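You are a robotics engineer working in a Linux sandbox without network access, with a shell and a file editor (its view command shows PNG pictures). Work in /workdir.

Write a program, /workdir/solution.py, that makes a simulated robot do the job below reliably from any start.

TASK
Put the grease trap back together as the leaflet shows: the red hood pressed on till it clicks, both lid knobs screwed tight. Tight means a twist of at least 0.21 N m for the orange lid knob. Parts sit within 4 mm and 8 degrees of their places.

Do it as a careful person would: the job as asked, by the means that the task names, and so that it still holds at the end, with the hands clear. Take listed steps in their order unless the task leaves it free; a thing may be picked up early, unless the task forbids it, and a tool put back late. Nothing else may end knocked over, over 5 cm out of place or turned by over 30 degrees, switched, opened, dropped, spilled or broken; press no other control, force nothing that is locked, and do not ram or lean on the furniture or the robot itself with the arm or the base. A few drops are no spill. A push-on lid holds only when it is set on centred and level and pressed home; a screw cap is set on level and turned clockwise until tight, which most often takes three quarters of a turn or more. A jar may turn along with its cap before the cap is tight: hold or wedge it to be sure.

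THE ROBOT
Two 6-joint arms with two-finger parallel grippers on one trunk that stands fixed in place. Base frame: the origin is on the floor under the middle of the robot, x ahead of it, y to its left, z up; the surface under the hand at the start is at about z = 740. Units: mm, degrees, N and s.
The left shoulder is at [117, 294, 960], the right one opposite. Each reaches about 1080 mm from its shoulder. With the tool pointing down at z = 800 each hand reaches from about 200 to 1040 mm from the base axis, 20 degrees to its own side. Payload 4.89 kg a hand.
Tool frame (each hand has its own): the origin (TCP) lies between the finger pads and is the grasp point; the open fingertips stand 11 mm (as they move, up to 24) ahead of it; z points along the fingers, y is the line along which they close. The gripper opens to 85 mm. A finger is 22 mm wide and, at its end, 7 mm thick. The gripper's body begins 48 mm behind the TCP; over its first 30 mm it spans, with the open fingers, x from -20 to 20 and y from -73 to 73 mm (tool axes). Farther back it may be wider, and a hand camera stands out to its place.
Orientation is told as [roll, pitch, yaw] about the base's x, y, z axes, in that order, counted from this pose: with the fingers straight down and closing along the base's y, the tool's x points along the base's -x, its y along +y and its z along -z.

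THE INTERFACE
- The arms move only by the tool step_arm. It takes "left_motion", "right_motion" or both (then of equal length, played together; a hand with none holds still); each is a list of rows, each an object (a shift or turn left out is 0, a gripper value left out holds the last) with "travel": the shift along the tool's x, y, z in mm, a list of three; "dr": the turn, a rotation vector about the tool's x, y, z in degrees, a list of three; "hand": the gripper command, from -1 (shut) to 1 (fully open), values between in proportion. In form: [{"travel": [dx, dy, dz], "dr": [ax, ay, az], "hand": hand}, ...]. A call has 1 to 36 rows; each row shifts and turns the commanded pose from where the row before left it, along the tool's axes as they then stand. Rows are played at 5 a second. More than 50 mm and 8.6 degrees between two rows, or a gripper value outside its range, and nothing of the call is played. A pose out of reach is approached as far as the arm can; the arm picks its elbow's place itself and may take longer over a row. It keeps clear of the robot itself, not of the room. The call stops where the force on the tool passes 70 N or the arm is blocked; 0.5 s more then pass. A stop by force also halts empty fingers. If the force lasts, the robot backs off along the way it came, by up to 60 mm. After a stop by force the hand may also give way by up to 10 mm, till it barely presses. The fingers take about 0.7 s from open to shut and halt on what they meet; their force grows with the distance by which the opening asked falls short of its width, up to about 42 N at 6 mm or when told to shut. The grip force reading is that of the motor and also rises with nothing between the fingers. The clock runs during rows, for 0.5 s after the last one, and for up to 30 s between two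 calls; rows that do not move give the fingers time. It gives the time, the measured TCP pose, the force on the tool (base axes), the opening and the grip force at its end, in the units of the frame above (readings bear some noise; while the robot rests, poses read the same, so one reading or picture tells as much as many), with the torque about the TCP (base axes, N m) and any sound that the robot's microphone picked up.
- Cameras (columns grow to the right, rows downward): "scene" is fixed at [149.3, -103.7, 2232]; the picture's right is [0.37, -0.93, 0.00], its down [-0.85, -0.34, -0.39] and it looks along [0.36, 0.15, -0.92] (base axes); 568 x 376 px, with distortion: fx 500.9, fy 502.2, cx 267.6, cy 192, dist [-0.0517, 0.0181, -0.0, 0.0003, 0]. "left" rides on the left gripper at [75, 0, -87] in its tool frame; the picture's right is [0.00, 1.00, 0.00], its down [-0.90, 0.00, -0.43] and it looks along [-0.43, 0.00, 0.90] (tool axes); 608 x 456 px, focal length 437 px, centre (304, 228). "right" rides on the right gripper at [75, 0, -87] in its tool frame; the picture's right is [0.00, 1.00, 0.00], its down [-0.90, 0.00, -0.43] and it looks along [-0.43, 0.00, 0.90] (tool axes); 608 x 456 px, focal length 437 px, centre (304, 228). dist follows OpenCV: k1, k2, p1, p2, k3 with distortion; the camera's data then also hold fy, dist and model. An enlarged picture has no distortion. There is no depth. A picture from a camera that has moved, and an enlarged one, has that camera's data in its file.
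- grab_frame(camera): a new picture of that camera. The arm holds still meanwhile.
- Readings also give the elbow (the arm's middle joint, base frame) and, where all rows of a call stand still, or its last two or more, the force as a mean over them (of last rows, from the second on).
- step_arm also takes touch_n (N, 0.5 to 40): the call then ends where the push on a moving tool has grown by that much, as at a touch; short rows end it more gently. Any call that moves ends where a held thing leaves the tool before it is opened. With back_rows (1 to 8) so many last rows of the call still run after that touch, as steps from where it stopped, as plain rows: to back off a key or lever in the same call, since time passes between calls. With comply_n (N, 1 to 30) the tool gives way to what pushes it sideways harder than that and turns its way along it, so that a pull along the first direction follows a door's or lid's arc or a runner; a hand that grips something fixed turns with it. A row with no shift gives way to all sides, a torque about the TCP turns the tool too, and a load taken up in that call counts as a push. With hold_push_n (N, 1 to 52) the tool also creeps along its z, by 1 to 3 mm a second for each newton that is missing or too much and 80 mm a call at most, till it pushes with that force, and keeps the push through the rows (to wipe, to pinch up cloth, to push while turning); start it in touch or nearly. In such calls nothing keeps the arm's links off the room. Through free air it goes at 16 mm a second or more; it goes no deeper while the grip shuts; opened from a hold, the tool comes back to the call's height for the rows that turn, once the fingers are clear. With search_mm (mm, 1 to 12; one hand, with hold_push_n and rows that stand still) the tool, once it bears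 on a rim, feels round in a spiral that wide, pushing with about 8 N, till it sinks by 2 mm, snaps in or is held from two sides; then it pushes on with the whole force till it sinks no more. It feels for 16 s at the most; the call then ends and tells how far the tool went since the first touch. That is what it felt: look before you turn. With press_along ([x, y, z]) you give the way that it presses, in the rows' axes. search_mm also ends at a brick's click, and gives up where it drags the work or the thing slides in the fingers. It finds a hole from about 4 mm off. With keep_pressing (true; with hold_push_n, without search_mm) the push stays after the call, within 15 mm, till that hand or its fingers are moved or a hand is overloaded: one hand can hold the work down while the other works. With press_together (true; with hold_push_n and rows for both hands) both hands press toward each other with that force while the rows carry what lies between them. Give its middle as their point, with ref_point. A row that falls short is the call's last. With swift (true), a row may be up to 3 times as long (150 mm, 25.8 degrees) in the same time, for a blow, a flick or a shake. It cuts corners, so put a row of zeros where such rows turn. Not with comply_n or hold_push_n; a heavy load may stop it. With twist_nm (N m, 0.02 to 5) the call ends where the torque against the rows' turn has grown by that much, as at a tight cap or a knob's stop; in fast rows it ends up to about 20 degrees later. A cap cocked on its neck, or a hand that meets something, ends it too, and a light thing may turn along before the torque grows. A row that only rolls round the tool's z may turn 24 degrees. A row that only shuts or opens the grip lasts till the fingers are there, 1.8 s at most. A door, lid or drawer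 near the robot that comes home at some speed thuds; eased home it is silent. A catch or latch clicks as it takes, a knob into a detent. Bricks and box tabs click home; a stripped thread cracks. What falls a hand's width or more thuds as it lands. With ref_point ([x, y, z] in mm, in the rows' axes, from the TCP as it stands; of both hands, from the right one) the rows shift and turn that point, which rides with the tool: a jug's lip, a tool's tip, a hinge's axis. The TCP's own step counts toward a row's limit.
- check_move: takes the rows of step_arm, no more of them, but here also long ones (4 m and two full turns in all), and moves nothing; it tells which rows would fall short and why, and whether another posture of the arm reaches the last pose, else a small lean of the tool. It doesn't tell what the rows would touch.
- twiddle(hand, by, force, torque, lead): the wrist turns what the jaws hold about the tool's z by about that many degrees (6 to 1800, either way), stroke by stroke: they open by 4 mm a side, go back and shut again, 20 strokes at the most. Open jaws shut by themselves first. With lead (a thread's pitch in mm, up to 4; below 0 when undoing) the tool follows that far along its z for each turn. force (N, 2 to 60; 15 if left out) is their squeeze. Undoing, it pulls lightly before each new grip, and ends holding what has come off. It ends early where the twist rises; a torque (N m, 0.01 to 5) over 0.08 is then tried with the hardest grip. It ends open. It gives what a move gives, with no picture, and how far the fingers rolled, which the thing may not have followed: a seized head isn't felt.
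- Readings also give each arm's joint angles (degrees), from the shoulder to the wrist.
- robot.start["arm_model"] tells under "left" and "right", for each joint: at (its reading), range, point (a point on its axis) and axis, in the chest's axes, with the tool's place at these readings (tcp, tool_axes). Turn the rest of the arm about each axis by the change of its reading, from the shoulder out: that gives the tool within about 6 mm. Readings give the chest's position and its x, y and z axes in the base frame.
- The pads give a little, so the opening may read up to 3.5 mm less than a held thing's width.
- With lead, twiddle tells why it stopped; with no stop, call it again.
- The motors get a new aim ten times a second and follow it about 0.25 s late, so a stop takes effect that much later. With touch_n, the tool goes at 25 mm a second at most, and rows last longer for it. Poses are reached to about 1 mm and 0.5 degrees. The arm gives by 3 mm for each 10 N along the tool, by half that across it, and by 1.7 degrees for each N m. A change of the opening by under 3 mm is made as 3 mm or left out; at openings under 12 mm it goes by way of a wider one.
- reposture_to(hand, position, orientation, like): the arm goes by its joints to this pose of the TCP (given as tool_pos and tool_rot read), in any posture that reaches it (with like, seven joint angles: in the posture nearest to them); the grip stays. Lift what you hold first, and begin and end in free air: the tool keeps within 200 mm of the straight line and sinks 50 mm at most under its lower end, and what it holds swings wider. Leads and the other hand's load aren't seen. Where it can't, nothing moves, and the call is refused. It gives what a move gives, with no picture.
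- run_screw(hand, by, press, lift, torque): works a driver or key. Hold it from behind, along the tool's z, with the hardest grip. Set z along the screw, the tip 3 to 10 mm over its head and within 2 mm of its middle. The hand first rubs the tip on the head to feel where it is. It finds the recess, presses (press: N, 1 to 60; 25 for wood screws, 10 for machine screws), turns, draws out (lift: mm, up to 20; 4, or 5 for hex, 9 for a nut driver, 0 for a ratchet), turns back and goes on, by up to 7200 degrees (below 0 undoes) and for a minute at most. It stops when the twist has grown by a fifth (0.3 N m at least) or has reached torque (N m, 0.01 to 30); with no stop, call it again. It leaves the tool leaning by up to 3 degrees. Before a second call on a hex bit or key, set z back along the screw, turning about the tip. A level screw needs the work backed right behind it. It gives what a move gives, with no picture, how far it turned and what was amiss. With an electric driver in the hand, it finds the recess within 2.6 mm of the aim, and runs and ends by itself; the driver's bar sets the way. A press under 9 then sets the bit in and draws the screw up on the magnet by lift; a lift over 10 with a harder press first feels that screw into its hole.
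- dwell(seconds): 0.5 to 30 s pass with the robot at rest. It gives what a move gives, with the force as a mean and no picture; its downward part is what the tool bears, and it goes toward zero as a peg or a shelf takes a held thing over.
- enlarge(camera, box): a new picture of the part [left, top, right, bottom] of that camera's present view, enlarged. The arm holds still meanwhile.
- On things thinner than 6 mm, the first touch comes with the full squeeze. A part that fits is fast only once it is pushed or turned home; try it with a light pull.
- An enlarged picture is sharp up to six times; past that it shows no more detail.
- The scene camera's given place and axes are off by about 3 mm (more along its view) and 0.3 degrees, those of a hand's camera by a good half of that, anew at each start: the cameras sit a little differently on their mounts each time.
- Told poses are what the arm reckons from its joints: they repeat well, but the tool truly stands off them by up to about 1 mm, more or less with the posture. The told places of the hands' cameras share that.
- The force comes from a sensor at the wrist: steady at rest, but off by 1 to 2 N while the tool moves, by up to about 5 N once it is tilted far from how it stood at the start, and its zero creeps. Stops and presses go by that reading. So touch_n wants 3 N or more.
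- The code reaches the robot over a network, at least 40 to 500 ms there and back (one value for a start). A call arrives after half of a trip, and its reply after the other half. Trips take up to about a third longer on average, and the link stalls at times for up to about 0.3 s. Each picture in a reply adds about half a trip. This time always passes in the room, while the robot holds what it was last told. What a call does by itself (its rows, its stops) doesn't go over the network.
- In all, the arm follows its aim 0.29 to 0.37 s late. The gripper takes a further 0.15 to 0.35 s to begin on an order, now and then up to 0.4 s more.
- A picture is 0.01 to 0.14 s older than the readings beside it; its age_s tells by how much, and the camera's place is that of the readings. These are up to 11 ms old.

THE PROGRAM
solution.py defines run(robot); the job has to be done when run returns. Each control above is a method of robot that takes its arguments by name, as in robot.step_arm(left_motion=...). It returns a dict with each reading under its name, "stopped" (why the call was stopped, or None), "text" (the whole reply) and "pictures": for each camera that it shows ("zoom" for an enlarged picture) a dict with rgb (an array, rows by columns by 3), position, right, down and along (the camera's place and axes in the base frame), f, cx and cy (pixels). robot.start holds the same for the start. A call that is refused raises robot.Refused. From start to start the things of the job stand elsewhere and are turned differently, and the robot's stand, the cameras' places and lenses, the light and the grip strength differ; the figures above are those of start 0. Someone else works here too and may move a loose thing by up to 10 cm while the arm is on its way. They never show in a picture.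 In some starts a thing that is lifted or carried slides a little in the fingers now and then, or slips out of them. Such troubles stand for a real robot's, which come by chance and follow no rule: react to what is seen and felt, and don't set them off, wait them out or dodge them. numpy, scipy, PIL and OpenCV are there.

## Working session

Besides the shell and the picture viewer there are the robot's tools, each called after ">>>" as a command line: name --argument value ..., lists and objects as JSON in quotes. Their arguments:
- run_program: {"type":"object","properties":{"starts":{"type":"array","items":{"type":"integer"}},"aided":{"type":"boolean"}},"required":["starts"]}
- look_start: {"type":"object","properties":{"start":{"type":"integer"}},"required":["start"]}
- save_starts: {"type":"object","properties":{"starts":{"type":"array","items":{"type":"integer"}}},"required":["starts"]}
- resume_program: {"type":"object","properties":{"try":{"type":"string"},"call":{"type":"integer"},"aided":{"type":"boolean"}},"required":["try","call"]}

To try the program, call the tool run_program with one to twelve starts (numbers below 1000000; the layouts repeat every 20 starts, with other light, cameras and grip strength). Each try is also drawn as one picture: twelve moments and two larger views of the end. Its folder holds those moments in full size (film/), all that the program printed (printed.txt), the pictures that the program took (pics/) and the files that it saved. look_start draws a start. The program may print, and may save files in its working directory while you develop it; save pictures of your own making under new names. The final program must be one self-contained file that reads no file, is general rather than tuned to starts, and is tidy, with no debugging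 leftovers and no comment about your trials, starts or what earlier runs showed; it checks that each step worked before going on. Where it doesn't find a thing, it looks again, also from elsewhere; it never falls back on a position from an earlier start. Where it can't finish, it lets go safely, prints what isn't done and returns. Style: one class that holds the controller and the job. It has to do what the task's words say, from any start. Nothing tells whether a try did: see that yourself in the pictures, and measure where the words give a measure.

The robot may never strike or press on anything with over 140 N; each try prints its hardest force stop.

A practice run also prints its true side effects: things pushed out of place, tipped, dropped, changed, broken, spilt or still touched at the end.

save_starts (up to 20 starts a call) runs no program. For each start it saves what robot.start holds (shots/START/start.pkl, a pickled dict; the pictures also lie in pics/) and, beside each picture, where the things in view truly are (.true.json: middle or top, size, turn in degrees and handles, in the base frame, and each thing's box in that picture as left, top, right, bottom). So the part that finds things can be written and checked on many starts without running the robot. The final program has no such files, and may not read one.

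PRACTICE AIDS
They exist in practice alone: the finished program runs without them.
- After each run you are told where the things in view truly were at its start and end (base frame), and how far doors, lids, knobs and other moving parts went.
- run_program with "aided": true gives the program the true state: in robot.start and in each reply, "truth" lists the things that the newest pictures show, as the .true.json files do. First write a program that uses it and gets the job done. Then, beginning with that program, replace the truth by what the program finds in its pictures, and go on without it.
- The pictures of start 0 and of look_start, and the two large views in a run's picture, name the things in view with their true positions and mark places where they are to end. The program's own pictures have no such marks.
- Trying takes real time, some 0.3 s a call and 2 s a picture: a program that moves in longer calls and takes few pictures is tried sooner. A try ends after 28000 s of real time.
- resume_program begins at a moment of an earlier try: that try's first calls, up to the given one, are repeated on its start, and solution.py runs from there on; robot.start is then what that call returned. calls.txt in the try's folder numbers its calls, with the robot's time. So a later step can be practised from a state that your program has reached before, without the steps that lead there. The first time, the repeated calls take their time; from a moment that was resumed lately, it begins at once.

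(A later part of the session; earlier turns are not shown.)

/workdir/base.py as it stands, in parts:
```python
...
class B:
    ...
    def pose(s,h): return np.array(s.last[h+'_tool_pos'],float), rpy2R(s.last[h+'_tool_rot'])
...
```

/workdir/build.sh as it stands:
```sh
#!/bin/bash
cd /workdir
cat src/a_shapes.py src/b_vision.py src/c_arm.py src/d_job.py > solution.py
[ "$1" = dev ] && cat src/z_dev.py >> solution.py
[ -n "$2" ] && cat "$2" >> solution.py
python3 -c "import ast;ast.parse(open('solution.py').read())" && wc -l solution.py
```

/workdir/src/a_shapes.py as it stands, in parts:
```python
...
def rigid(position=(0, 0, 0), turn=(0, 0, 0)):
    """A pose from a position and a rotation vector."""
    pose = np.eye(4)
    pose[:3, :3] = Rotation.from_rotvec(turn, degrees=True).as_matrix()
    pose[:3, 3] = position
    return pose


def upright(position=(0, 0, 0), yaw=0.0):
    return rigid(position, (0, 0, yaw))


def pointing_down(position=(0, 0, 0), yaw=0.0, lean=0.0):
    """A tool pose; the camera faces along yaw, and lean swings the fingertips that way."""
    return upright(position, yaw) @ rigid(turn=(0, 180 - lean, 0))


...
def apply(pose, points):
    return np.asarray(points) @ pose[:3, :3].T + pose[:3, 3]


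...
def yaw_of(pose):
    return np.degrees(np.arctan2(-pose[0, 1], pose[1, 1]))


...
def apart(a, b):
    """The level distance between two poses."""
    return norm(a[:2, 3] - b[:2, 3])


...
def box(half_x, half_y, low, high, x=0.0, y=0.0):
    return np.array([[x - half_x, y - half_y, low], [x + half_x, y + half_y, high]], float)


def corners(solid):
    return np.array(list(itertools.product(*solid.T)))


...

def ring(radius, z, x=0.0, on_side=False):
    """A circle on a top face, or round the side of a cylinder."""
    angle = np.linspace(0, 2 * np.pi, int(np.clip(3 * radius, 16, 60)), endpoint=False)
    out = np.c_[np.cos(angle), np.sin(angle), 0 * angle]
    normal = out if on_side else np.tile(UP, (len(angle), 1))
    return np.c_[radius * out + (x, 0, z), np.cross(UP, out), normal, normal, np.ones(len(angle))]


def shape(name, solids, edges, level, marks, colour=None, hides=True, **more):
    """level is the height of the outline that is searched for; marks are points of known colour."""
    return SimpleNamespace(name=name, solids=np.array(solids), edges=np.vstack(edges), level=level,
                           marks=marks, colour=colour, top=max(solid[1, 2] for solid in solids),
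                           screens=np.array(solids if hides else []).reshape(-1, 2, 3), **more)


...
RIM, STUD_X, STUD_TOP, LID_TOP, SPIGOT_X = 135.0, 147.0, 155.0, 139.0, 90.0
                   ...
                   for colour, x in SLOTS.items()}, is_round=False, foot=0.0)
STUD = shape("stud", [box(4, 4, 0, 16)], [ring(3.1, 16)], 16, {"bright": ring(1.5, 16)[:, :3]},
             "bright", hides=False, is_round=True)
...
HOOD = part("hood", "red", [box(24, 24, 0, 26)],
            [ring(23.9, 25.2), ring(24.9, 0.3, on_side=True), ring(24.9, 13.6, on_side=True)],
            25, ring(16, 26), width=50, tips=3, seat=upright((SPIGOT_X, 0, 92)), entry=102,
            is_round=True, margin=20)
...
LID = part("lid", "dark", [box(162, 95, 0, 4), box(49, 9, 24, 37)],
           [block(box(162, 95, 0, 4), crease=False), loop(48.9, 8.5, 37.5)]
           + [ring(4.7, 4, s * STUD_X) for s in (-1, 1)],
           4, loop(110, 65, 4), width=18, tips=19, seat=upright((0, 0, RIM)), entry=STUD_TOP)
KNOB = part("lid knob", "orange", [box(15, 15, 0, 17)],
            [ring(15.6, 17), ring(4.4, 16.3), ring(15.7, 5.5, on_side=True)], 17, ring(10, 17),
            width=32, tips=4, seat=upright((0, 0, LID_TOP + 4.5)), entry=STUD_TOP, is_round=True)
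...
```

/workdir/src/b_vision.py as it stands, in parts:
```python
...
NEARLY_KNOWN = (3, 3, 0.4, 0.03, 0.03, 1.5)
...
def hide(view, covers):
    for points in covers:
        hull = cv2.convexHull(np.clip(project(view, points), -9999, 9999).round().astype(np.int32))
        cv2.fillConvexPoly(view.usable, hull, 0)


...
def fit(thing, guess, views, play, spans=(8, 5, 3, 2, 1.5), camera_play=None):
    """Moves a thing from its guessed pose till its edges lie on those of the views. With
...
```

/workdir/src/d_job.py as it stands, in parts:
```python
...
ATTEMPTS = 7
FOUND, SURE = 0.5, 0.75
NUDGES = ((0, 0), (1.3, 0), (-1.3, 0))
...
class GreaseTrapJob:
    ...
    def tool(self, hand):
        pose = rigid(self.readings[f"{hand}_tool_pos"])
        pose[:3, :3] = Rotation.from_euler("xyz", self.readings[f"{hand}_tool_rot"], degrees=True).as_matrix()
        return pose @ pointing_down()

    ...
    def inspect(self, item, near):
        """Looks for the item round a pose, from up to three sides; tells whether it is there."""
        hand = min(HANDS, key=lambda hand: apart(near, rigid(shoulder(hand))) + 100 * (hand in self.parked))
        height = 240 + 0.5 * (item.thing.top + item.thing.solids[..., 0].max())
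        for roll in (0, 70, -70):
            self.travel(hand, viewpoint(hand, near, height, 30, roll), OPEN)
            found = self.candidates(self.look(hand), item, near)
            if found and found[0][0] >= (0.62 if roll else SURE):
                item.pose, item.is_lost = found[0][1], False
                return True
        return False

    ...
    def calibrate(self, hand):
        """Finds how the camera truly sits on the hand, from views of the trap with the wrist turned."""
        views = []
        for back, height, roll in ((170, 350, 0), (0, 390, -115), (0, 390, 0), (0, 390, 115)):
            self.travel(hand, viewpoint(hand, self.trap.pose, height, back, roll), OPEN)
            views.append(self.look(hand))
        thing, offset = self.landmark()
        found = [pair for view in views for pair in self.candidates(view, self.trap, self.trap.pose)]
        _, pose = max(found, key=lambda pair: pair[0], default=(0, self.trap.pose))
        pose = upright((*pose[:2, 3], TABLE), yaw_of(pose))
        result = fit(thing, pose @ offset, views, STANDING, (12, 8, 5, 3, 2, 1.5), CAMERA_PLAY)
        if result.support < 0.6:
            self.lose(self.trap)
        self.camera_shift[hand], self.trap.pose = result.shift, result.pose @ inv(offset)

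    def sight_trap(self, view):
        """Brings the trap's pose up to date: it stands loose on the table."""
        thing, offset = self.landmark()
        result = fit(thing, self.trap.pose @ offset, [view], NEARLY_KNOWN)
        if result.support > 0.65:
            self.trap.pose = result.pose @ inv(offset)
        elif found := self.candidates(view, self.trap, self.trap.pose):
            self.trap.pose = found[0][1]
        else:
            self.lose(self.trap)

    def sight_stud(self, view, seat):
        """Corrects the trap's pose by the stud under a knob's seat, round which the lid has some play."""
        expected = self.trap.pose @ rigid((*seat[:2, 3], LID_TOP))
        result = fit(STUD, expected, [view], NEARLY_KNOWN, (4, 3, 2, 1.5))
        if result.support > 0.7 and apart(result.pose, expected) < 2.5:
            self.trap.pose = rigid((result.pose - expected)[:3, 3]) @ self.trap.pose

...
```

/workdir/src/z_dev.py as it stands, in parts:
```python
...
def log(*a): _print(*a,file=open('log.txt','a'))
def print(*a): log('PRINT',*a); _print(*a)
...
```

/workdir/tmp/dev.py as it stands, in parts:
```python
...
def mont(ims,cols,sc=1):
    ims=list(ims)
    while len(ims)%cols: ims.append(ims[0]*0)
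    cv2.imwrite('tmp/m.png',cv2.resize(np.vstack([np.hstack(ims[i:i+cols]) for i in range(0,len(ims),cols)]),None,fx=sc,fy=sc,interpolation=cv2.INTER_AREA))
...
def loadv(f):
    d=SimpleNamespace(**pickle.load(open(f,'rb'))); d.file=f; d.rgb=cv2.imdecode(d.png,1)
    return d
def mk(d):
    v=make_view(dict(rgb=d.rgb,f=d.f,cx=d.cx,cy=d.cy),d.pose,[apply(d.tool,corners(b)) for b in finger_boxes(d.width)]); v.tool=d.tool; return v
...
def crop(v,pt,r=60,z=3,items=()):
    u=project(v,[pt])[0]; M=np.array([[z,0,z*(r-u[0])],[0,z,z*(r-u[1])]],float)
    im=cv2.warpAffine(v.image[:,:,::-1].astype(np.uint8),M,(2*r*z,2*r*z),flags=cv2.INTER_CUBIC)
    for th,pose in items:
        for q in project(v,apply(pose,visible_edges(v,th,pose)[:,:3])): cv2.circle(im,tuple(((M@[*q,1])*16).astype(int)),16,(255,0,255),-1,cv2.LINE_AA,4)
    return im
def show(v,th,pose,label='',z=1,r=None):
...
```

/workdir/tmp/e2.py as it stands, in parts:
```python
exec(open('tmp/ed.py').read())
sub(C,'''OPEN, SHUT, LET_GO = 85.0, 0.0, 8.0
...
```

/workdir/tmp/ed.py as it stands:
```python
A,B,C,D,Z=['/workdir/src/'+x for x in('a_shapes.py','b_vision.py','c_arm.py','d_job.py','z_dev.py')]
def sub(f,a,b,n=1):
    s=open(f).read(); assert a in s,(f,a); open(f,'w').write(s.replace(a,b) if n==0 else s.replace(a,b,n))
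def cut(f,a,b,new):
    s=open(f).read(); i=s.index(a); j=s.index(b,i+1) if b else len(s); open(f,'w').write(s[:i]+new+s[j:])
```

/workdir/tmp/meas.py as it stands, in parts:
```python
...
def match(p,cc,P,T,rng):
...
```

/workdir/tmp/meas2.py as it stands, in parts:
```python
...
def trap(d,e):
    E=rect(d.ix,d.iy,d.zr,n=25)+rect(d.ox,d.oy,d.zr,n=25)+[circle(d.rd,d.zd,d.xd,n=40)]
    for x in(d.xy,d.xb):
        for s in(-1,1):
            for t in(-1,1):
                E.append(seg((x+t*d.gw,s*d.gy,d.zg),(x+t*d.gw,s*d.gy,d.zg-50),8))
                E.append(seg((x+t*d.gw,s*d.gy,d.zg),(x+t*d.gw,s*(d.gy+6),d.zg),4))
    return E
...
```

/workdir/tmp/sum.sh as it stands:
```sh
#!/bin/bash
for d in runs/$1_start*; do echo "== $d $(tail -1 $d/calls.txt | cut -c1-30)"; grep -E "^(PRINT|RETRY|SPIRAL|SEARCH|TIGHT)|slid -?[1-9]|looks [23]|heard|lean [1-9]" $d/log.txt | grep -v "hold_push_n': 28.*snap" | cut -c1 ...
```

View /workdir/tmp/m.png

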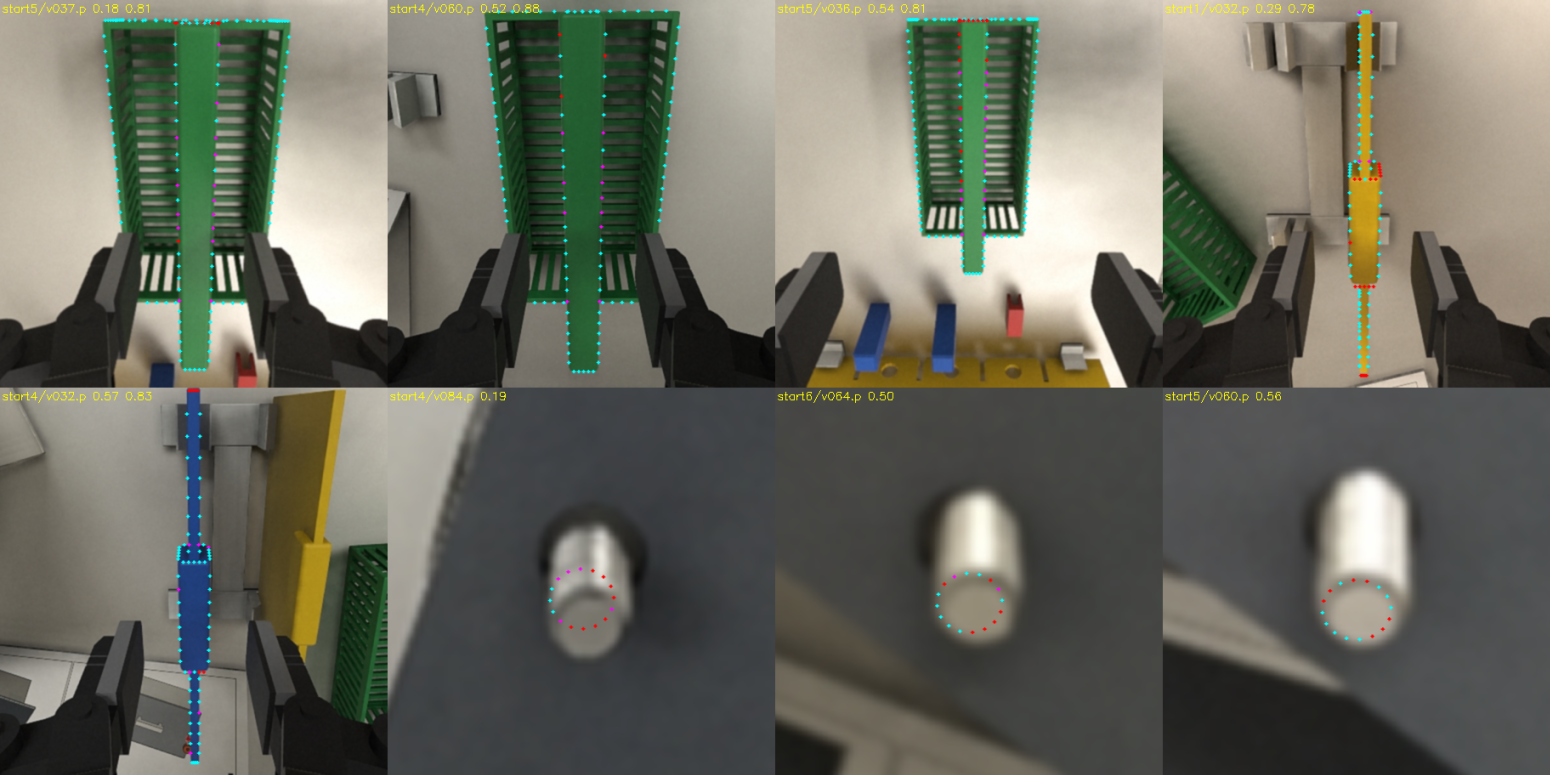

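```bash
cd /workdir; cat > tmp/q10.py <<'E'
exec(open('tmp/dev.py').read())
import re
def far(r,z):
    e=ring(r,z,on_side=True); e[:,6:12]*=-1; return e
def st(edges): return shape("stud",[box(4,4,0,16)],edges,16,{},"bright",hides=False,is_round=True)
V={'ring':STUD,'far3.3':st([far(3.3,16)]),'far3.7':st([far(3.7,15.3)]),'far4':st([far(4,15)])}
E_={k:[] for k in ['lid']+list(V)}
for r in sorted(glob.glob('runs/01[5-9]_start*')):
    if not os.path.exists(r+'/log.txt'): continue
    L=open(r+'/log.txt').read().split('\n'); last=None
    for i,l in enumerate(L):
        m=re.match(r'   view (\d+)',l)
        if m and os.path.exists(r+'/v%03d.pkl'%int(m[1])):
            d=loadv(r+'/v%03d.pkl'%int(m[1]))
            if 'line_up' in d.stack: last=d
        if l.startswith('inserted lid knob') and last:
            p=[x for x in L[:i] if x.startswith('   #')][-1]; a=re.findall(r'\[([-\d., ]+)\]',p); pos,rot=eval(a[0]),eval(a[1])
            T=rigid(pos); T[:3,:3]=Rotation.from_euler('xyz',rot,degrees=True).as_matrix(); rest=T@pointing_down()@last.hold[1]
            d=last; v=mk(d); hide(v,[apply(d.tool@d.hold[1],corners(s+[[-2],[2]])) for s in KNOB.solids])
            tr=fit(LID,d.trap@LID.seat,[v],NEARLY_KNOWN).pose@inv(LID.seat)
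            p=min((tr@rigid((s*STUD_X,0,LID_TOP)) for s in(-1,1)),key=lambda p:apart(p,d.tool))
            Rt=upright(yaw=yaw_of(d.tool))[:2,:2].T; out=[]
            E_['lid'].append(Rt@(p-rest)[:2,3]); out.append(('lid',E_['lid'][-1].round(1).tolist()))
            for k,s in V.items():
                f=fit(s,p,[v],NEARLY_KNOWN,(4,3,2,1.5)); E_[k].append(Rt@(f.pose-rest)[:2,3]); out.append((round(float(f.support),1),E_[k][-1].round(1).tolist()))
            print(r[5:],'spiral' if 'search_mm' in L[i-1] else '      ',*out)
for k,e in E_.items(): print(k,np.mean(e,0).round(2),np.std(e,0).round(2))
E
python3 tmp/q10.py
```

```text
017_start1        ('lid', [0.0, 0.4]) (0.9, [0.1, -0.0]) (1.0, [-0.3, -0.1]) (1.0, [-0.5, -0.1]) (1.0, [-0.8, -0.1])
017_start1        ('lid', [-0.8, 0.3]) (0.8, [-0.5, -0.1]) (1.0, [-0.5, -0.4]) (1.0, [-0.6, -0.5]) (1.0, [-0.8, -0.5])
017_start10        ('lid', [0.4, -0.5]) (1.0, [0.1, 0.1]) (1.0, [-0.3, 0.2]) (1.0, [-0.5, 0.2]) (0.8, [-0.7, -0.0])
017_start10 spiral ('lid', [1.3, -0.5]) (0.9, [0.6, 0.0]) (1.0, [0.1, -0.1]) (1.0, [-0.2, -0.0]) (1.0, [-0.4, 0.1])
017_start4 spiral ('lid', [0.1, 1.1]) (0.6, [0.1, 0.9]) (1.0, [0.3, 0.1]) (1.0, [0.1, 0.2]) (1.0, [-0.1, 0.2])
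017_start4 spiral ('lid', [-1.1, 0.9]) (0.5, [-0.1, 0.4]) (1.0, [0.6, 0.0]) (1.0, [0.3, 0.1]) (1.0, [0.1, 0.4])
017_start5        ('lid', [1.0, 0.7]) (0.8, [0.0, 0.2]) (1.0, [-0.1, -0.2]) (1.0, [-0.3, -0.2]) (1.0, [-0.5, -0.2])
017_start5        ('lid', [0.3, -0.4]) (0.9, [0.4, -0.2]) (1.0, [-0.1, -0.1]) (1.0, [-0.2, -0.1]) (1.0, [-0.4, -0.1])
017_start6        ('lid', [0.5, 1.5]) (0.6, [-0.1, 0.3]) (1.0, [-0.2, 0.2]) (1.0, [-0.4, 0.2]) (1.0, [-0.7, 0.2])
017_start6 spiral ('lid', [0.3, -0.1]) (0.6, [0.7, 0.2]) (1.0, [1.1, 0.9]) (1.0, [0.9, 0.9]) (1.0, [0.7, 1.0])
lid [0.2  0.34] [0.67 0.68]
ring [0.12 0.19] [0.33 0.3 ]
far3.3 [0.05 0.04] [0.46 0.34]
far3.7 [-0.13  0.06] [0.46 0.36]
far4 [-0.36  0.1 ] [0.46 0.4 ]
```

```bash
cd /workdir; cat > tmp/e3.py <<'E'
exec(open('tmp/ed.py').read())
sub(A,'''def ring(radius, z, x=0.0, on_side=False):
    """A circle on a top face, or round the side of a cylinder."""''','''def ring(radius, z, x=0.0, half=0):
    """A circle on a top face; or, with half 1 or -1, the near or far half of one, wherever it is seen from."""''')
sub(A,'normal = out if on_side else','normal = half * out if half else')
sub(A,'on_side=True','half=1',0)
sub(A,'[ring(3.1, 16)]','[ring(3.3, 16, half=-1)]')
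sub(D,'FOUND, SURE = 0.5, 0.75','FOUND, LIKELY, SURE = 0.45, 0.58, 0.68')
sub(D,'(0.62 if roll else SURE)','(LIKELY if roll else SURE)')
sub(D,'if result.support < 0.6:','if result.support < LIKELY:')
sub(D,'if result.support > 0.65:','if result.support > LIKELY:')
sub(D,'if result.support > 0.7 and','if result.support > SURE and')
E
python3 tmp/e3.py; ./build.sh dev; grep -n "on_side" src/*.py
```

```text
1141 solution.py
```

>>> run_program --starts '[13,4,7,8,9,11,12,14]' --aided true

```text
start 13: the program ran to its end; ended at 677 s after 266 calls; force stops 0; side effects: none; picture: runs/018_start13/film.png
truly, at the start (base frame, mm): steel grease trap middle [553.0, 521.0, 817.0], turned -38.0 degrees; yellow weir plate middle [404.0, 752.0, 800.0], turned -50.0 degrees; blue baffle middle [436.0, 714.0, 809.0], turned -50.0 degrees; green strainer basket middle [287.0, 860.0, 792.0], turned -98.0 degrees; white standpipe middle [279.0, 621.0, 769.0], turned 6.0 degrees; grey trap lid middle [770.0, 308.0, 759.0], turned 46.0 degrees; red pipe hood middle [472.0, 352.0, 753.0], turned 28.0 degrees; orange lid knob middle [215.0, 771.0, 748.0], turned -138.0 degrees; orange lid knob middle [830.0, 137.0, 748.0], turned 28.0 degrees; blue stacking post middle [134.0, 955.0, 775.0], turned -45.0 degrees; blue stacking post middle [184.0, 1004.0, 775.0], turned -45.0 degrees; yellow divider middle [84.0, 998.0, 776.0], turned 45.0 degrees; red clip middle [88.0, 902.0, 752.0], turned -45.0 degrees; yellow divider middle [59.0, 1023.0, 776.0], turned 45.0 degrees; yellow divider middle [33.0, 1049.0, 776.0], turned 45.0 degrees; divider stand middle [46.0, 1036.0, 753.0], turned -45.0 degrees
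truly, at the end (base frame, mm): steel grease trap middle [554.0, 521.0, 817.0], turned -38.0 degrees; grey trap lid middle [554.0, 522.0, 894.0], turned -38.0 degrees; orange lid knob middle [670.0, 430.0, 887.0], turned 118.0 degrees; orange lid knob middle [439.0, 612.0, 887.0], turned 50.0 degrees; baffle stand middle [420.0, 733.0, 756.0], turned -50.0 degrees; leaflet middle [730.0, 760.0, 873.0], turned -45.0 degrees
The grease trap is back together.

start 4: the program ran to its end; ended at 758 s after 275 calls; force stops 0; side effects: none; picture: runs/018_start4/film.png
truly, at the start (base frame, mm): steel grease trap middle [538.0, -3.0, 817.0], turned 25.0 degrees; yellow weir plate middle [656.0, 276.0, 800.0], turned -86.0 degrees; blue baffle middle [660.0, 227.0, 809.0], turned -86.0 degrees; green strainer basket middle [739.0, 391.0, 792.0], turned 98.0 degrees; white standpipe middle [515.0, 260.0, 769.0], turned 116.0 degrees; grey trap lid middle [592.0, -301.0, 759.0], turned 13.0 degrees; red pipe hood middle [434.0, 345.0, 753.0], turned 19.0 degrees; orange lid knob middle [421.0, 420.0, 748.0], turned 6.0 degrees; orange lid knob middle [515.0, -478.0, 748.0], turned 150.0 degrees; baffle stand middle [658.0, 251.0, 756.0], turned -86.0 degrees; leaflet middle [868.0, 65.0, 873.0], turned -93.0 degrees; blue stacking post middle [640.0, 630.0, 775.0], turned -90.0 degrees
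truly, at the end (base frame, mm): steel grease trap middle [538.0, -3.0, 817.0], turned 25.0 degrees; grey trap lid middle [538.0, -2.0, 894.0], turned 25.0 degrees; orange lid knob middle [404.0, -64.0, 887.0], turned -87.0 degrees; orange lid knob middle [671.0, 59.0, 887.0], turned 166.0 degrees; white roller middle [605.0, -835.0, 750.0], turned -90.0 degrees
The grease trap is back together.

start 7: the program ran to its end; ended at 676 s after 259 calls; force stops 0; side effects: none; picture: runs/018_start7/film.png
truly, at the start (base frame, mm): steel grease trap middle [694.0, 157.0, 817.0], turned -82.0 degrees; yellow weir plate middle [789.0, 446.0, 800.0], turned -69.0 degrees; blue baffle middle [807.0, 400.0, 809.0], turned -69.0 degrees; green strainer basket middle [792.0, 611.0, 792.0], turned -5.0 degrees; white standpipe middle [620.0, 590.0, 769.0], turned 32.0 degrees; grey trap lid middle [672.0, -170.0, 759.0], turned -8.0 degrees; red pipe hood middle [584.0, 420.0, 753.0], turned -134.0 degrees; orange lid knob middle [622.0, 508.0, 748.0], turned 60.0 degrees; orange lid knob middle [577.0, -334.0, 748.0], turned 16.0 degrees; baffle stand middle [798.0, 423.0, 756.0], turned -69.0 degrees; blue stacking post middle [670.0, 780.0, 775.0], turned -90.0 degrees
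truly, at the end (base frame, mm): steel grease trap middle [693.0, 158.0, 817.0], turned -82.0 degrees; grey trap lid middle [693.0, 158.0, 894.0], turned -82.0 degrees; orange lid knob middle [715.0, 12.0, 887.0], turned -8.0 degrees; orange lid knob middle [672.0, 303.0, 887.0], turned 36.0 degrees; blue stacking post middle [670.0, 780.0, 775.0], turned -90.0 degrees; yellow divider middle [665.0, 846.0, 776.0], turned 0.0 degrees
The grease trap is back together.

start 8: the program ran to its end; ended at 756 s after 278 calls; force stops 0; side effects: none; picture: runs/018_start8/film.png
truly, at the start (base frame, mm): steel grease trap middle [633.0, 105.0, 817.0], turned -7.0 degrees; yellow weir plate middle [723.0, 378.0, 800.0], turned -93.0 degrees; blue baffle middle [721.0, 328.0, 809.0], turned -93.0 degrees; green strainer basket middle [697.0, 469.0, 792.0], turned -87.0 degrees; white standpipe middle [556.0, 468.0, 769.0], turned 68.0 degrees; grey trap lid middle [653.0, -161.0, 759.0], turned -8.0 degrees; red pipe hood middle [612.0, 575.0, 753.0], turned -34.0 degrees; orange lid knob middle [465.0, 575.0, 748.0], turned 128.0 degrees; orange lid knob middle [621.0, -338.0, 748.0], turned -178.0 degrees; baffle stand middle [722.0, 353.0, 756.0], turned -93.0 degrees; red clip middle [550.0, 725.0, 752.0], turned -90.0 degrees; blue stacking post middle [620.0, 730.0, 775.0], turned -90.0 degrees; blue stacking post middle [690.0, 730.0, 775.0], turned -90.0 degrees
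truly, at the end (base frame, mm): steel grease trap middle [633.0, 105.0, 817.0], turned -8.0 degrees; grey trap lid middle [632.0, 105.0, 894.0], turned -8.0 degrees; orange lid knob middle [778.0, 85.0, 887.0], turned 46.0 degrees; orange lid knob middle [487.0, 125.0, 887.0], turned -154.0 degrees; red clip middle [550.0, 725.0, 752.0], turned -90.0 degrees; blue stacking post middle [620.0, 730.0, 775.0], turned -90.0 degrees; yellow divider middle [615.0, 796.0, 776.0], turned 0.0 degrees; yellow divider middle [615.0, 832.0, 776.0], turned 0.0 degrees; yellow divider middle [615.0, 868.0, 776.0], turned 0.0 degrees; white roller middle [655.0, -735.0, 750.0], turned -90.0 degrees; white roller middle [645.0, -790.0, 750.0], turned -90.0 degrees; blue stacking post middle [690.0, 730.0, 775.0], turned -90.0 degrees; divider stand middle [615.0, 850.0, 753.0], turned -90.0 degrees
The grease trap is back together.

start 9: the program ran to its end; ended at 1060 s after 494 calls; force stops 0; side effects: none; picture: runs/018_start9/film.png
truly, at the start (base frame, mm): steel grease trap middle [726.0, 45.0, 817.0], turned -89.0 degrees; yellow weir plate middle [616.0, 313.0, 800.0], turned -104.0 degrees; blue baffle middle [603.0, 265.0, 809.0], turned -104.0 degrees; green strainer basket middle [704.0, 465.0, 792.0], turned -161.0 degrees; white standpipe middle [511.0, 437.0, 769.0], turned 132.0 degrees; grey trap lid middle [825.0, -299.0, 759.0], turned -179.0 degrees; red pipe hood middle [544.0, 5.0, 753.0], turned -119.0 degrees; orange lid knob middle [542.0, 519.0, 748.0], turned 137.0 degrees; orange lid knob middle [570.0, -299.0, 748.0], turned -99.0 degrees; baffle stand middle [609.0, 289.0, 756.0], turned -104.0 degrees; blue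 stacking post middle [670.0, 680.0, 775.0], turned -90.0 degrees; blue stacking post middle [740.0, 680.0, 775.0], turned -90.0 degrees; red clip middle [600.0, 675.0, 752.0], turned -90.0 degrees; yellow divider middle [665.0, 746.0, 776.0], turned 0.0 degrees
truly, at the end (base frame, mm): steel grease trap middle [726.0, 45.0, 817.0], turned -89.0 degrees; yellow weir plate middle [726.0, 79.0, 798.0], turned -89.0 degrees; blue baffle middle [726.0, -2.0, 807.0], turned -89.0 degrees; white standpipe middle [727.0, -46.0, 813.0], turned 23.0 degrees; grey trap lid middle [825.0, -299.0, 759.0], turned -179.0 degrees; red pipe hood middle [727.0, -46.0, 845.0], turned -178.0 degrees; orange lid knob middle [542.0, 519.0, 748.0], turned 137.0 degrees; orange lid knob middle [570.0, -299.0, 748.0], turned -99.0 degrees; red clip middle [600.0, 675.0, 752.0], turned -90.0 degrees; yellow divider middle [665.0, 746.0, 776.0], turned 0.0 degrees; yellow divider middle [665.0, 782.0, 776.0], turned 0.0 degrees; blue stacking post middle [670.0, 680.0, 775.0], turned -90.0 degrees
Trouble: the basket left the fingers.
Trouble: the basket is not where it was.
Trouble: the basket is nowhere to be seen.
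Trouble: the basket is nowhere to be seen.
Trouble: the basket is nowhere to be seen.
Trouble: the basket is nowhere to be seen.
Trouble: the basket is nowhere to be seen.
Not done: basket, lid, lid knob, lid knob

start 11: the program ran to its end; ended at 823 s after 276 calls; force stops 0; side effects: none; picture: runs/018_start11/film.png
truly, at the start (base frame, mm): steel grease trap middle [615.0, -26.0, 817.0], turned 81.0 degrees; yellow weir plate middle [710.0, 248.0, 800.0], turned -88.0 degrees; blue baffle middle [712.0, 198.0, 809.0], turned -88.0 degrees; green strainer basket middle [638.0, 413.0, 792.0], turned -22.0 degrees; white standpipe middle [487.0, 402.0, 769.0], turned 21.0 degrees; grey trap lid middle [558.0, -369.0, 759.0], turned 0.0 degrees; red pipe hood middle [397.0, 421.0, 753.0], turned -137.0 degrees; orange lid knob middle [530.0, 254.0, 748.0], turned -48.0 degrees; orange lid knob middle [671.0, -531.0, 748.0], turned 132.0 degrees; baffle stand middle [711.0, 223.0, 756.0], turned -88.0 degrees; blue stacking post middle [640.0, 580.0, 775.0], turned -90.0 degrees; blue stacking post middle [570.0, 580.0, 775.0], turned -90.0 degrees; red clip middle [500.0, 575.0, 752.0], turned -90.0 degrees; yellow divider middle [565.0, 646.0, 776.0], turned 0.0 degrees
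truly, at the end (base frame, mm): steel grease trap middle [615.0, -26.0, 817.0], turned 80.0 degrees; yellow weir plate middle [609.0, -59.0, 798.0], turned -99.0 degrees; blue baffle middle [622.0, 19.0, 807.0], turned -99.0 degrees; green strainer basket middle [602.0, -110.0, 814.0], turned -100.0 degrees; white standpipe middle [630.0, 62.0, 813.0], turned 82.0 degrees; grey trap lid middle [615.0, -26.0, 894.0], turned 81.0 degrees; red pipe hood middle [630.0, 62.0, 845.0], turned 104.0 degrees; orange lid knob middle [590.0, -171.0, 887.0], turned -120.0 degrees; orange lid knob middle [639.0, 119.0, 887.0], turned 155.0 degrees; yellow divider middle [565.0, 718.0, 776.0], turned 0.0 degrees; yellow divider middle [565.0, 682.0, 776.0], turned 0.0 degrees; yellow divider middle [565.0, 646.0, 776.0], turned 0.0 degrees; red clip middle [500.0, 575.0, 752.0], turned -90.0 degrees; divider stand middle [565.0, 700.0, 753.0], turned -90.0 degrees; blue stacking post middle [570.0, 580.0, 775.0], turned -90.0 degrees; white roller middle [605.0, -885.0, 750.0], turned -90.0 degrees
The grease trap is back together.

start 12: the program ran to its end; ended at 778 s after 280 calls; force stops 0; side effects: none; picture: runs/018_start12/film.png
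truly, at the start (base frame, mm): steel grease trap middle [576.0, 11.0, 817.0], turned -31.0 degrees; yellow weir plate middle [622.0, 275.0, 800.0], turned -96.0 degrees; blue baffle middle [616.0, 225.0, 809.0], turned -96.0 degrees; green strainer basket middle [631.0, 438.0, 792.0], turned -41.0 degrees; white standpipe middle [394.0, 230.0, 769.0], turned 139.0 degrees; grey trap lid middle [571.0, -307.0, 759.0], turned 175.0 degrees; red pipe hood middle [403.0, 352.0, 753.0], turned 15.0 degrees; orange lid knob middle [473.0, 425.0, 748.0], turned -141.0 degrees; orange lid knob middle [619.0, -484.0, 748.0], turned -112.0 degrees; baffle stand middle [619.0, 250.0, 756.0], turned -96.0 degrees; leaflet middle [908.0, -50.0, 873.0], turned -96.0 degrees
truly, at the end (base frame, mm): steel grease trap middle [576.0, 10.0, 817.0], turned -31.0 degrees; grey trap lid middle [576.0, 11.0, 894.0], turned 149.0 degrees; orange lid knob middle [703.0, -64.0, 887.0], turned 136.0 degrees; orange lid knob middle [450.0, 85.0, 887.0], turned -82.0 degrees; yellow divider middle [565.0, 732.0, 776.0], turned 0.0 degrees; yellow divider middle [565.0, 696.0, 776.0], turned 0.0 degrees; red clip middle [500.0, 625.0, 752.0], turned -90.0 degrees; blue stacking post middle [570.0, 630.0, 775.0], turned -90.0 degrees; divider stand middle [565.0, 750.0, 753.0], turned -90.0 degrees; blue stacking post middle [640.0, 630.0, 775.0], turned -90.0 degrees; white roller middle [605.0, -835.0, 750.0], turned -90.0 degrees; white roller middle [595.0, -890.0, 750.0], turned -90.0 degrees
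The grease trap is back together.

start 14: the program ran to its end; ended at 816 s after 281 calls; force stops 0; side effects: none; picture: runs/018_start14/film.png
truly, at the start (base frame, mm): steel grease trap middle [626.0, 58.0, 817.0], turned -87.0 degrees; yellow weir plate middle [648.0, 339.0, 800.0], turned -82.0 degrees; blue baffle middle [655.0, 290.0, 809.0], turned -82.0 degrees; green strainer basket middle [508.0, 525.0, 792.0], turned 66.0 degrees; white standpipe middle [474.0, 185.0, 769.0], turned 107.0 degrees; grey trap lid middle [633.0, -248.0, 759.0], turned 0.0 degrees; red pipe hood middle [464.0, 380.0, 753.0], turned -7.0 degrees; orange lid knob middle [469.0, 306.0, 748.0], turned -68.0 degrees; orange lid knob middle [593.0, -431.0, 748.0], turned 39.0 degrees; baffle stand middle [652.0, 314.0, 756.0], turned -82.0 degrees; leaflet middle [926.0, 137.0, 873.0], turned -78.0 degrees
truly, at the end (base frame, mm): steel grease trap middle [627.0, 58.0, 817.0], turned -87.0 degrees; grey trap lid middle [627.0, 58.0, 894.0], turned 93.0 degrees; orange lid knob middle [619.0, 204.0, 887.0], turned -99.0 degrees; orange lid knob middle [635.0, -89.0, 887.0], turned 46.0 degrees; red clip middle [550.0, 675.0, 752.0], turned -90.0 degrees; yellow divider middle [615.0, 746.0, 776.0], turned 0.0 degrees; blue stacking post middle [620.0, 680.0, 775.0], turned -90.0 degrees; yellow divider middle [615.0, 782.0, 776.0], turned 0.0 degrees; yellow divider middle [615.0, 818.0, 776.0], turned 0.0 degrees; divider stand middle [615.0, 800.0, 753.0], turned -90.0 degrees; blue stacking post middle [690.0, 680.0, 775.0], turned -90.0 degrees; white roller middle [655.0, -785.0, 750.0], turned -90.0 degrees
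The grease trap is back together.
```

```bash
cd /workdir; tmp/sum.sh 018 130 12; grep -B14 -A8 -m1 "left the fingers" runs/018_start9/log.txt | cut -c1-260
```

```text
== runs/018_start11 276 822.6 s step_arm
TIGHT 0.54 after opening -0.0 time 626.6
TIGHT 0.4 after opening -0.01 time 816.0
PRINT The grease trap is back together.
== runs/018_start12 280 778.2 s step_arm
TIGHT 0.41 after opening 0.02 time 580.5
TIGHT 0.41 after opening 0.0 time 772.4
PRINT The grease trap is back together.
== runs/018_start13 266 677.1 s step_arm
sits blue baffle True looks 3 ([589.0, 492.0, 807.0], -38.0, 0, [744.0, 871.0])
RETRY yellow weir plate short 129.6
TIGHT 0.4 after opening -0.0 time 503.4
TIGHT 0.41 after opening -0.01 time 673.7
PRINT The grease trap is back together.
== runs/018_start14 281 815.7 s step_arm
PLAN standpipe left lean 6 cost 3.0 yaws 0 -87
SPIRAL hood 9.3
RETRY blue baffle short 128.3
inhand yellow weir plate 0.88 slid 2.2 believed [623.8  92.2 931.6] ([624.0, 92.0, 984.0], -86.0, 0, [929.0, 1039.0])
SPIRAL lid knob 9.3
TIGHT 0.41 after opening -0.0 time 610.1
TIGHT 0.39 after opening 0.05 time 810.5
PRINT The grease trap is back together.
== runs/018_start4 275 757.8 s step_arm
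TIGHT 0.41 after opening -0.02 time 546.8
TIGHT 0.43 after opening -0.0 time 750.6
PRINT The grease trap is back together.
== runs/018_start7 259 675.6 s step_arm
SPIRAL hood 9.2
TIGHT 0.39 after opening -0.03 time 503.8
PLAN lid knob left lean 6 cost 5.2 yaws -50 -1
TIGHT 0.48 after opening 0.02 time 671.4
PRINT The grease trap is back together.
== runs/018_start8 278 756.4 s step_arm
inhand hood 0.47 slid -4.4 believed [721.6  93.  981.7] ([722.0, 93.0, 1007.0], -109.0, 1, [994.0, 1021.0])
RETRY hood short -6.9
RETRY hood short -7.1
TIGHT 0.42 after opening -0.0 time 567.7
TIGHT 0.38 after opening -0.01 time 751.3
PRINT The grease trap is back together.
== runs/018_start9 494 1059.7 s step_arm
PRINT Trouble: the basket left the fingers.
PRINT Trouble: the basket is not where it was.
SEARCH basket
PRINT Trouble: the basket is nowhere to be seen.
SEARCH basket
PRINT Trouble: the basket is nowhere to be seen.
SEARCH basket
PRINT Trouble: the basket is nowhere to be seen.
SEARCH basket
PRINT Trouble: the basket is nowhere to be seen.
SEARCH basket
PRINT Trouble: the basket is nowhere to be seen.
   view 38  left
sits yellow weir plate True looks 1 ([726.0, 79.0, 798.0], -89.0, 0, [744.0, 853.0])
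PLAN basket left lean 0 cost 3.8 yaws -71 1
   #110 281.7 l 12 {} [702.9, 466.5, 955.3] [-0.1, -0.1, -71.2] F [-0.2, -0.5, -0.5] [0.09, -0.04, -0.01] w 85.1
   view 39  left
   cand basket [(0.84, 703.9, 465.5, -71.1), (0.84, 703.9, 465.5, 108.9), (0.45, 710.7, 445.5, 109.0)]
   #112 286.7 l 17 {'touch_n': 6} [704.1, 465.6, 880.2] [-0.1, -0.1, -71.3] F [0.2, 0.0, 0.3] [0.01, 0.02, 0.02] w 38.4
   view 40  left
   cand basket [(0.88, 703.7, 465.4, -71.1), (0.87, 703.7, 465.4, 108.9), (0.45, 722.6, 410.4, 109.2)]
   #114 289.3 l 5 {} [704.7, 465.6, 875.6] [0.1, 0.0, -71.2] F [0.0, -0.2, 0.6] [0.04, 0.0, 0.0] w 38.4
   #115 292.1 l 9 {'touch_n': 6} [704.6, 465.6, 849.7] [0.1, 0.0, -71.2] F [0.4, -0.7, 0.2] [0.11, 0.04, 0.0] w 38.4
   #116 293.8 l 1 {} [704.6, 465.6, 849.7] [0.2, 0.0, -71.1] F [0.6, -0.5, 0.3] [0.1, 0.03, 0.01] w 14.1
   view 41  left
   #118 296.1 l 19 {} [703.9, 465.1, 973.1] [0.3, 0.0, -71.2] F [0.1, -0.5, 0.4] [0.08, 0.01, -0.01] w 0.0 stopped in row 5 (left hand): the held thing left the tool; the commanded pose is now the 
PRINT Trouble: the basket left the fingers.
   #119 297.8 l 1 {} [703.9, 465.1, 973.1] [0.1, 0.0, -71.2] F [0.0, -0.4, -0.3] [0.06, -0.01, 0.01] w 22.0
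   #120 299.8 l 5 {} [703.9, 465.2, 1001.7] [0.1, 0.0, -71.2] F [0.1, -0.1, -0.7] [0.02, -0.01, -0.02] w 22.0
PLAN basket left lean 0 cost 3.8 yaws -71 1
   #121 301.6 l 4 {} [703.5, 465.9, 954.8] [0.0, 0.0, -71.2] F [-0.1, -0.5, 0.2] [0.08, -0.03, 0.01] w 85.1
   view 42  left
   cand basket []
PRINT Trouble: the basket is not where it was.
SEARCH basket
```

View /workdir/runs/018_start9/film.png

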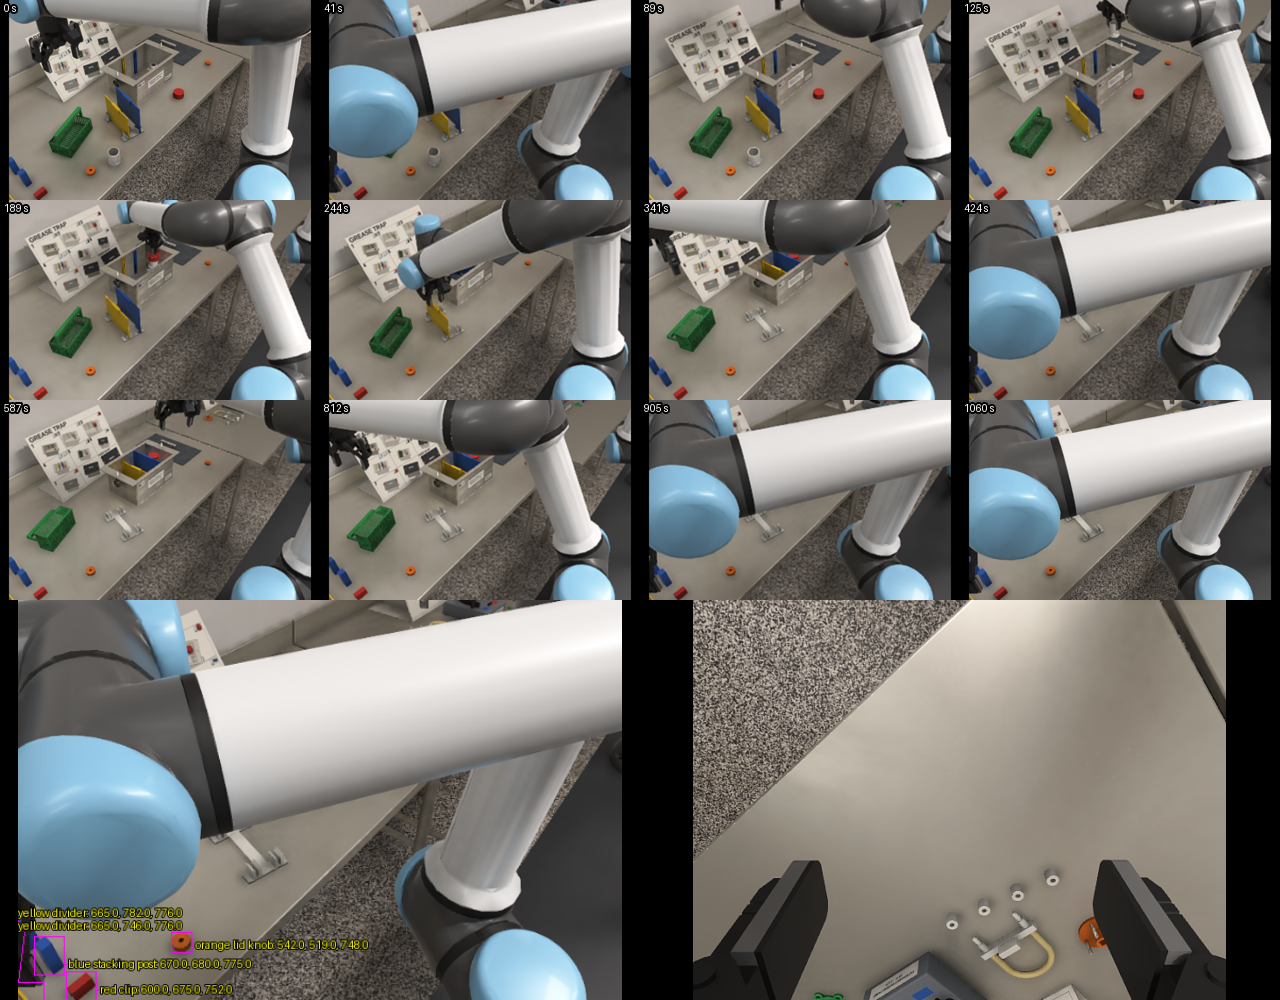

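```bash
cd /workdir; f(){ grep -B$3 -A$4 -m1 "$2" runs/018_start$1/log.txt | cut -c1-200; echo; }; f 13 "RETRY yellow" 7 8; f 14 "RETRY blue" 7 8; f 8 "RETRY hood" 9 22 | grep -v "^   #"; grep -h "left the tool" runs/01[2-6]*/log.txt | cut -c1-200
```

```text
   view 39  left
inhand yellow weir plate 0.85 slid 0.0 believed [527.4 542.1 929.7] ([526.0, 541.0, 984.0], -38.0, 1, [930.0, 1039.0])
trap 0.89 [553.2 521.2 740.3] -37.99 change [-0.45, 0.09, -0.06, -0.0, -0.0, 0.05]
   #107 236.9 l 7 {} [524.9, 539.1, 1002.2] [0.0, -2.8, 51.9] F [0.6, -0.3, -0.3] [0.04, 0.11, 0.02] w 12.0
   #108 240.0 l 36 {'touch_n': 4} [522.3, 536.7, 989.3] [0.0, -3.3, 51.9] F [0.7, 0.6, 0.1] [0.01, 0.04, 0.01] w 12.0 stopped in row 13 (left hand): the force on the tool changed by as much as was ask
   view 40  left
inhand yellow weir plate 0.87 slid 0.0 believed [526.6 542.2 874.2] ([523.0, 538.0, 929.0], -38.0, 3, [869.0, 988.0])
RETRY yellow weir plate short 129.6
   #110 242.2 l 6 {} [525.9, 541.9, 1046.2] [0.1, 0.5, 52.4] F [0.9, -0.3, 0.1] [0.03, 0.12, 0.0] w 12.0
   view 41  left
inhand yellow weir plate 0.87 slid 0.0 believed [525.3 541.4 930.9] ([524.0, 541.0, 985.0], -38.0, 1, [930.0, 1040.0])
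trap 0.94 [553.2 521.4 740.6] -38.04 change [-0.12, 0.09, 0.24, -0.0, -0.0, -0.05]
   #112 244.5 l 7 {} [524.9, 540.5, 1002.5] [-0.2, -2.8, 52.0] F [0.4, 0.6, 0.2] [-0.1, 0.07, 0.01] w 12.0
   #113 252.5 l 36 {'touch_n': 4} [527.3, 542.8, 913.6] [0.1, 0.3, 52.0] F [-0.1, -0.2, 0.4] [0.03, -0.01, 0.02] w 12.0
   #114 256.7 l 22 {'touch_n': 4} [526.7, 542.9, 859.2] [0.0, 0.1, 52.0] F [0.7, -0.5, 1.6] [0.02, 0.1, 0.02] w 12.0 stopped in row 18 (left hand): the force on the tool changed by as much as was aske
inserted yellow weir plate -0.7 off [0.4 0.7]

   view 33  left
inhand blue baffle 0.86 slid 0.0 believed [628.5  12.4 929.1] ([628.0, 12.0, 993.0], -87.0, 0, [929.0, 1057.0])
trap 0.98 [626.1  58.  740.5] -86.64 change [-0.26, 0.27, 0.37, -0.0, 0.01, -0.02]
   #88 233.3 l 7 {} [624.8, 11.4, 1020.3] [0.2, -2.8, 3.5] F [-0.5, -1.2, -1.2] [0.17, -0.07, 0.05] w 12.0
   #89 236.9 l 36 {'touch_n': 4} [621.2, 11.9, 1006.6] [0.2, -3.2, 3.5] F [1.3, -0.1, -0.3] [0.03, -0.2, 0.04] w 12.0 stopped in row 14 (left hand): the force on the tool changed by as much as was ask
   view 34  left
inhand blue baffle 0.88 slid 0.0 believed [628.5  12.9 873. ] ([625.0, 12.0, 937.0], -87.0, 3, [869.0, 1005.0])
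RETRY blue baffle short 128.3
   #91 239.7 l 6 {} [628.4, 12.6, 1063.7] [-0.2, 0.4, 3.0] F [-0.5, -0.8, 0.0] [0.12, -0.05, 0.04] w 12.0
   view 35  left
inhand blue baffle 0.92 slid 0.0 believed [627.6  12.1 930. ] ([628.0, 12.0, 994.0], -87.0, 0, [930.0, 1058.0])
trap 0.96 [626.   58.1 740.6] -86.62 change [-0.16, -0.07, 0.11, -0.0, 0.01, 0.02]
   #93 242.7 l 7 {} [625.7, 11.9, 1021.6] [-0.1, -2.7, 3.4] F [-0.2, -1.0, -0.7] [0.14, -0.03, 0.05] w 12.0
   #94 251.0 l 36 {'touch_n': 4} [628.9, 11.9, 936.8] [-0.1, 0.0, 3.4] F [0.3, -0.2, -0.3] [0.04, 0.04, 0.04] w 12.0
   #95 255.7 l 23 {'touch_n': 4} [629.6, 11.7, 877.3] [-0.1, 0.0, 3.4] F [-0.3, -0.2, 0.8] [0.01, -0.06, 0.04] w 12.0 stopped in row 20 (left hand): the force on the tool changed by as much as was ask
inserted blue baffle -1.1 off [ 0.9 -0.4]

   view 26  left
   view 27  left
inhand hood 0.47 slid -4.4 believed [721.6  93.  981.7] ([722.0, 93.0, 1007.0], -109.0, 1, [994.0, 1021.0])
trap 0.95 [632.  104.8 740.5] -7.34 change [-0.26, 0.1, 0.13, -0.0, -0.0, 0.01]
RETRY hood short -6.9
   view 28  left
inhand hood 0.46 slid -0.0 believed [720.9  93.4 981.9] ([722.0, 94.0, 1007.0], -109.0, 1, [994.0, 1021.0])
trap 0.94 [632.  104.6 740.4] -7.36 change [0.05, -0.15, -0.05, -0.0, 0.0, -0.03]
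RETRY hood short -7.1
   view 29  left
inhand hood 0.48 slid -0.0 believed [720.2  93.5 982.3] ([721.0, 93.0, 1007.0], -109.0, 1, [994.0, 1021.0])
trap 0.87 [632.1 104.8 740.6] -7.33 change [0.07, 0.16, 0.15, -0.0, 0.0, 0.03]
inserted hood -3.2 off [-1.4 -0.2]
   view 30  left
sits hood True looks 1 ([722.0, 93.0, 846.0], -111.0, 0, [833.0, 859.0])
```

```bash
cd /workdir; grep -A22 -m1 "PLAN hood" runs/018_start8/log.txt | cut -c1-200; cat > tmp/q11.py <<'E'
exec(open('tmp/dev.py').read())
ims=[]
for n in (25,26,27):
    d=loadv('runs/018_start8/v%03d.pkl'%n); v=mk(d)
    p=[p for k,p,s in d.items if k=='hood'][0] if n==25 else d.hold[2] if n==26 else d.tool@d.hold[3]
    print(n,p[:3,3]); ims.append(show(v,HOOD,p,str(n)))
for r,n in((13,40),(14,34),(14,33)):
    d=loadv('runs/018_start%d/v%03d.pkl'%(r,n)); v=mk(d); x=-34 if r==13 else 46
    p=min((apply(d.trap,[x,s*77,129]) for s in(-1,1)),key=lambda p:norm(p-v.pose[:3,3])); ims.append(crop(v,p,38,6))
mont(ims,3)
E
python3 tmp/q11.py
```

```text
PLAN hood left lean 0 cost 1.9 yaws 70 -7
   #56 135.0 l 14 {} [615.0, 571.7, 954.9] [0.1, 0.1, 69.8] F [-0.2, -0.1, -0.3] [0.0, -0.04, 0.0] w 85.1
   view 24  left
   cand hood [(0.91, 611.6, 574.8, 0.0), (0.87, 611.7, 574.9, 70.0)]
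   #58 142.9 l 34 {'touch_n': 6} [612.4, 574.9, 798.4] [0.1, 0.1, 69.8] F [-0.2, 0.2, -0.2] [-0.04, -0.02, 0.0] w 70.4
   view 25  left
   cand hood [(0.92, 611.9, 574.4, 70.0), (0.91, 611.9, 574.4, -0.0)]
   #60 145.0 l 5 {} [612.6, 574.9, 794.6] [0.1, 0.1, 70.1] F [0.2, -0.1, -0.4] [0.0, 0.02, 0.0] w 70.4
   #61 147.8 l 10 {'touch_n': 6} [612.3, 575.0, 763.1] [0.1, 0.1, 70.1] F [0.0, -0.1, -0.2] [0.0, -0.01, 0.0] w 70.4
   #62 150.1 l 1 {} [612.3, 575.0, 763.1] [0.1, 0.1, 70.1] F [-0.2, 0.0, 0.0] [-0.05, -0.04, 0.02] w 49.1
   view 26  left
   #64 155.4 l 21 {} [722.4, 92.8, 1009.3] [0.1, 0.2, -7.3] F [0.1, -0.1, -0.4] [-0.01, 0.03, 0.0] w 48.8
   view 27  left
inhand hood 0.47 slid -4.4 believed [721.6  93.  981.7] ([722.0, 93.0, 1007.0], -109.0, 1, [994.0, 1021.0])
trap 0.95 [632.  104.8 740.5] -7.34 change [-0.26, 0.1, 0.13, -0.0, -0.0, 0.01]
   #66 158.4 l 9 {} [722.3, 92.8, 912.7] [0.0, 0.2, -7.5] F [-0.2, -0.1, -0.4] [0.0, -0.02, -0.02] w 48.8
   #67 165.0 l 29 {'touch_n': 4} [722.7, 93.2, 853.2] [0.0, 0.2, -7.5] F [-0.1, -0.2, -0.2] [0.03, -0.03, 0.01] w 48.8
RETRY hood short -6.9
   #68 167.4 l 8 {} [721.7, 93.3, 1009.5] [0.0, 0.2, -7.5] F [-0.2, -0.2, -0.8] [-0.01, -0.03, -0.03] w 48.8
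   view 28  left
inhand hood 0.46 slid -0.0 believed [720.9  93.4 981.9] ([722.0, 94.0, 1007.0], -109.0, 1, [994.0, 1021.0])
trap 0.94 [632.  104.6 740.4] -7.36 change [0.05, -0.15, -0.05, -0.0, 0.0, -0.03]
   #70 170.4 l 9 {} [723.1, 93.1, 913.4] [0.0, 0.2, -7.2] F [-0.1, 0.0, -0.4] [0.0, -0.04, 0.0] w 48.8
25 [611.60948887 574.84494274 739.79879153]
26 [611.87480292 574.37007737 739.94935448]
27 [721.60038648  92.61824819 986.58693495]
```

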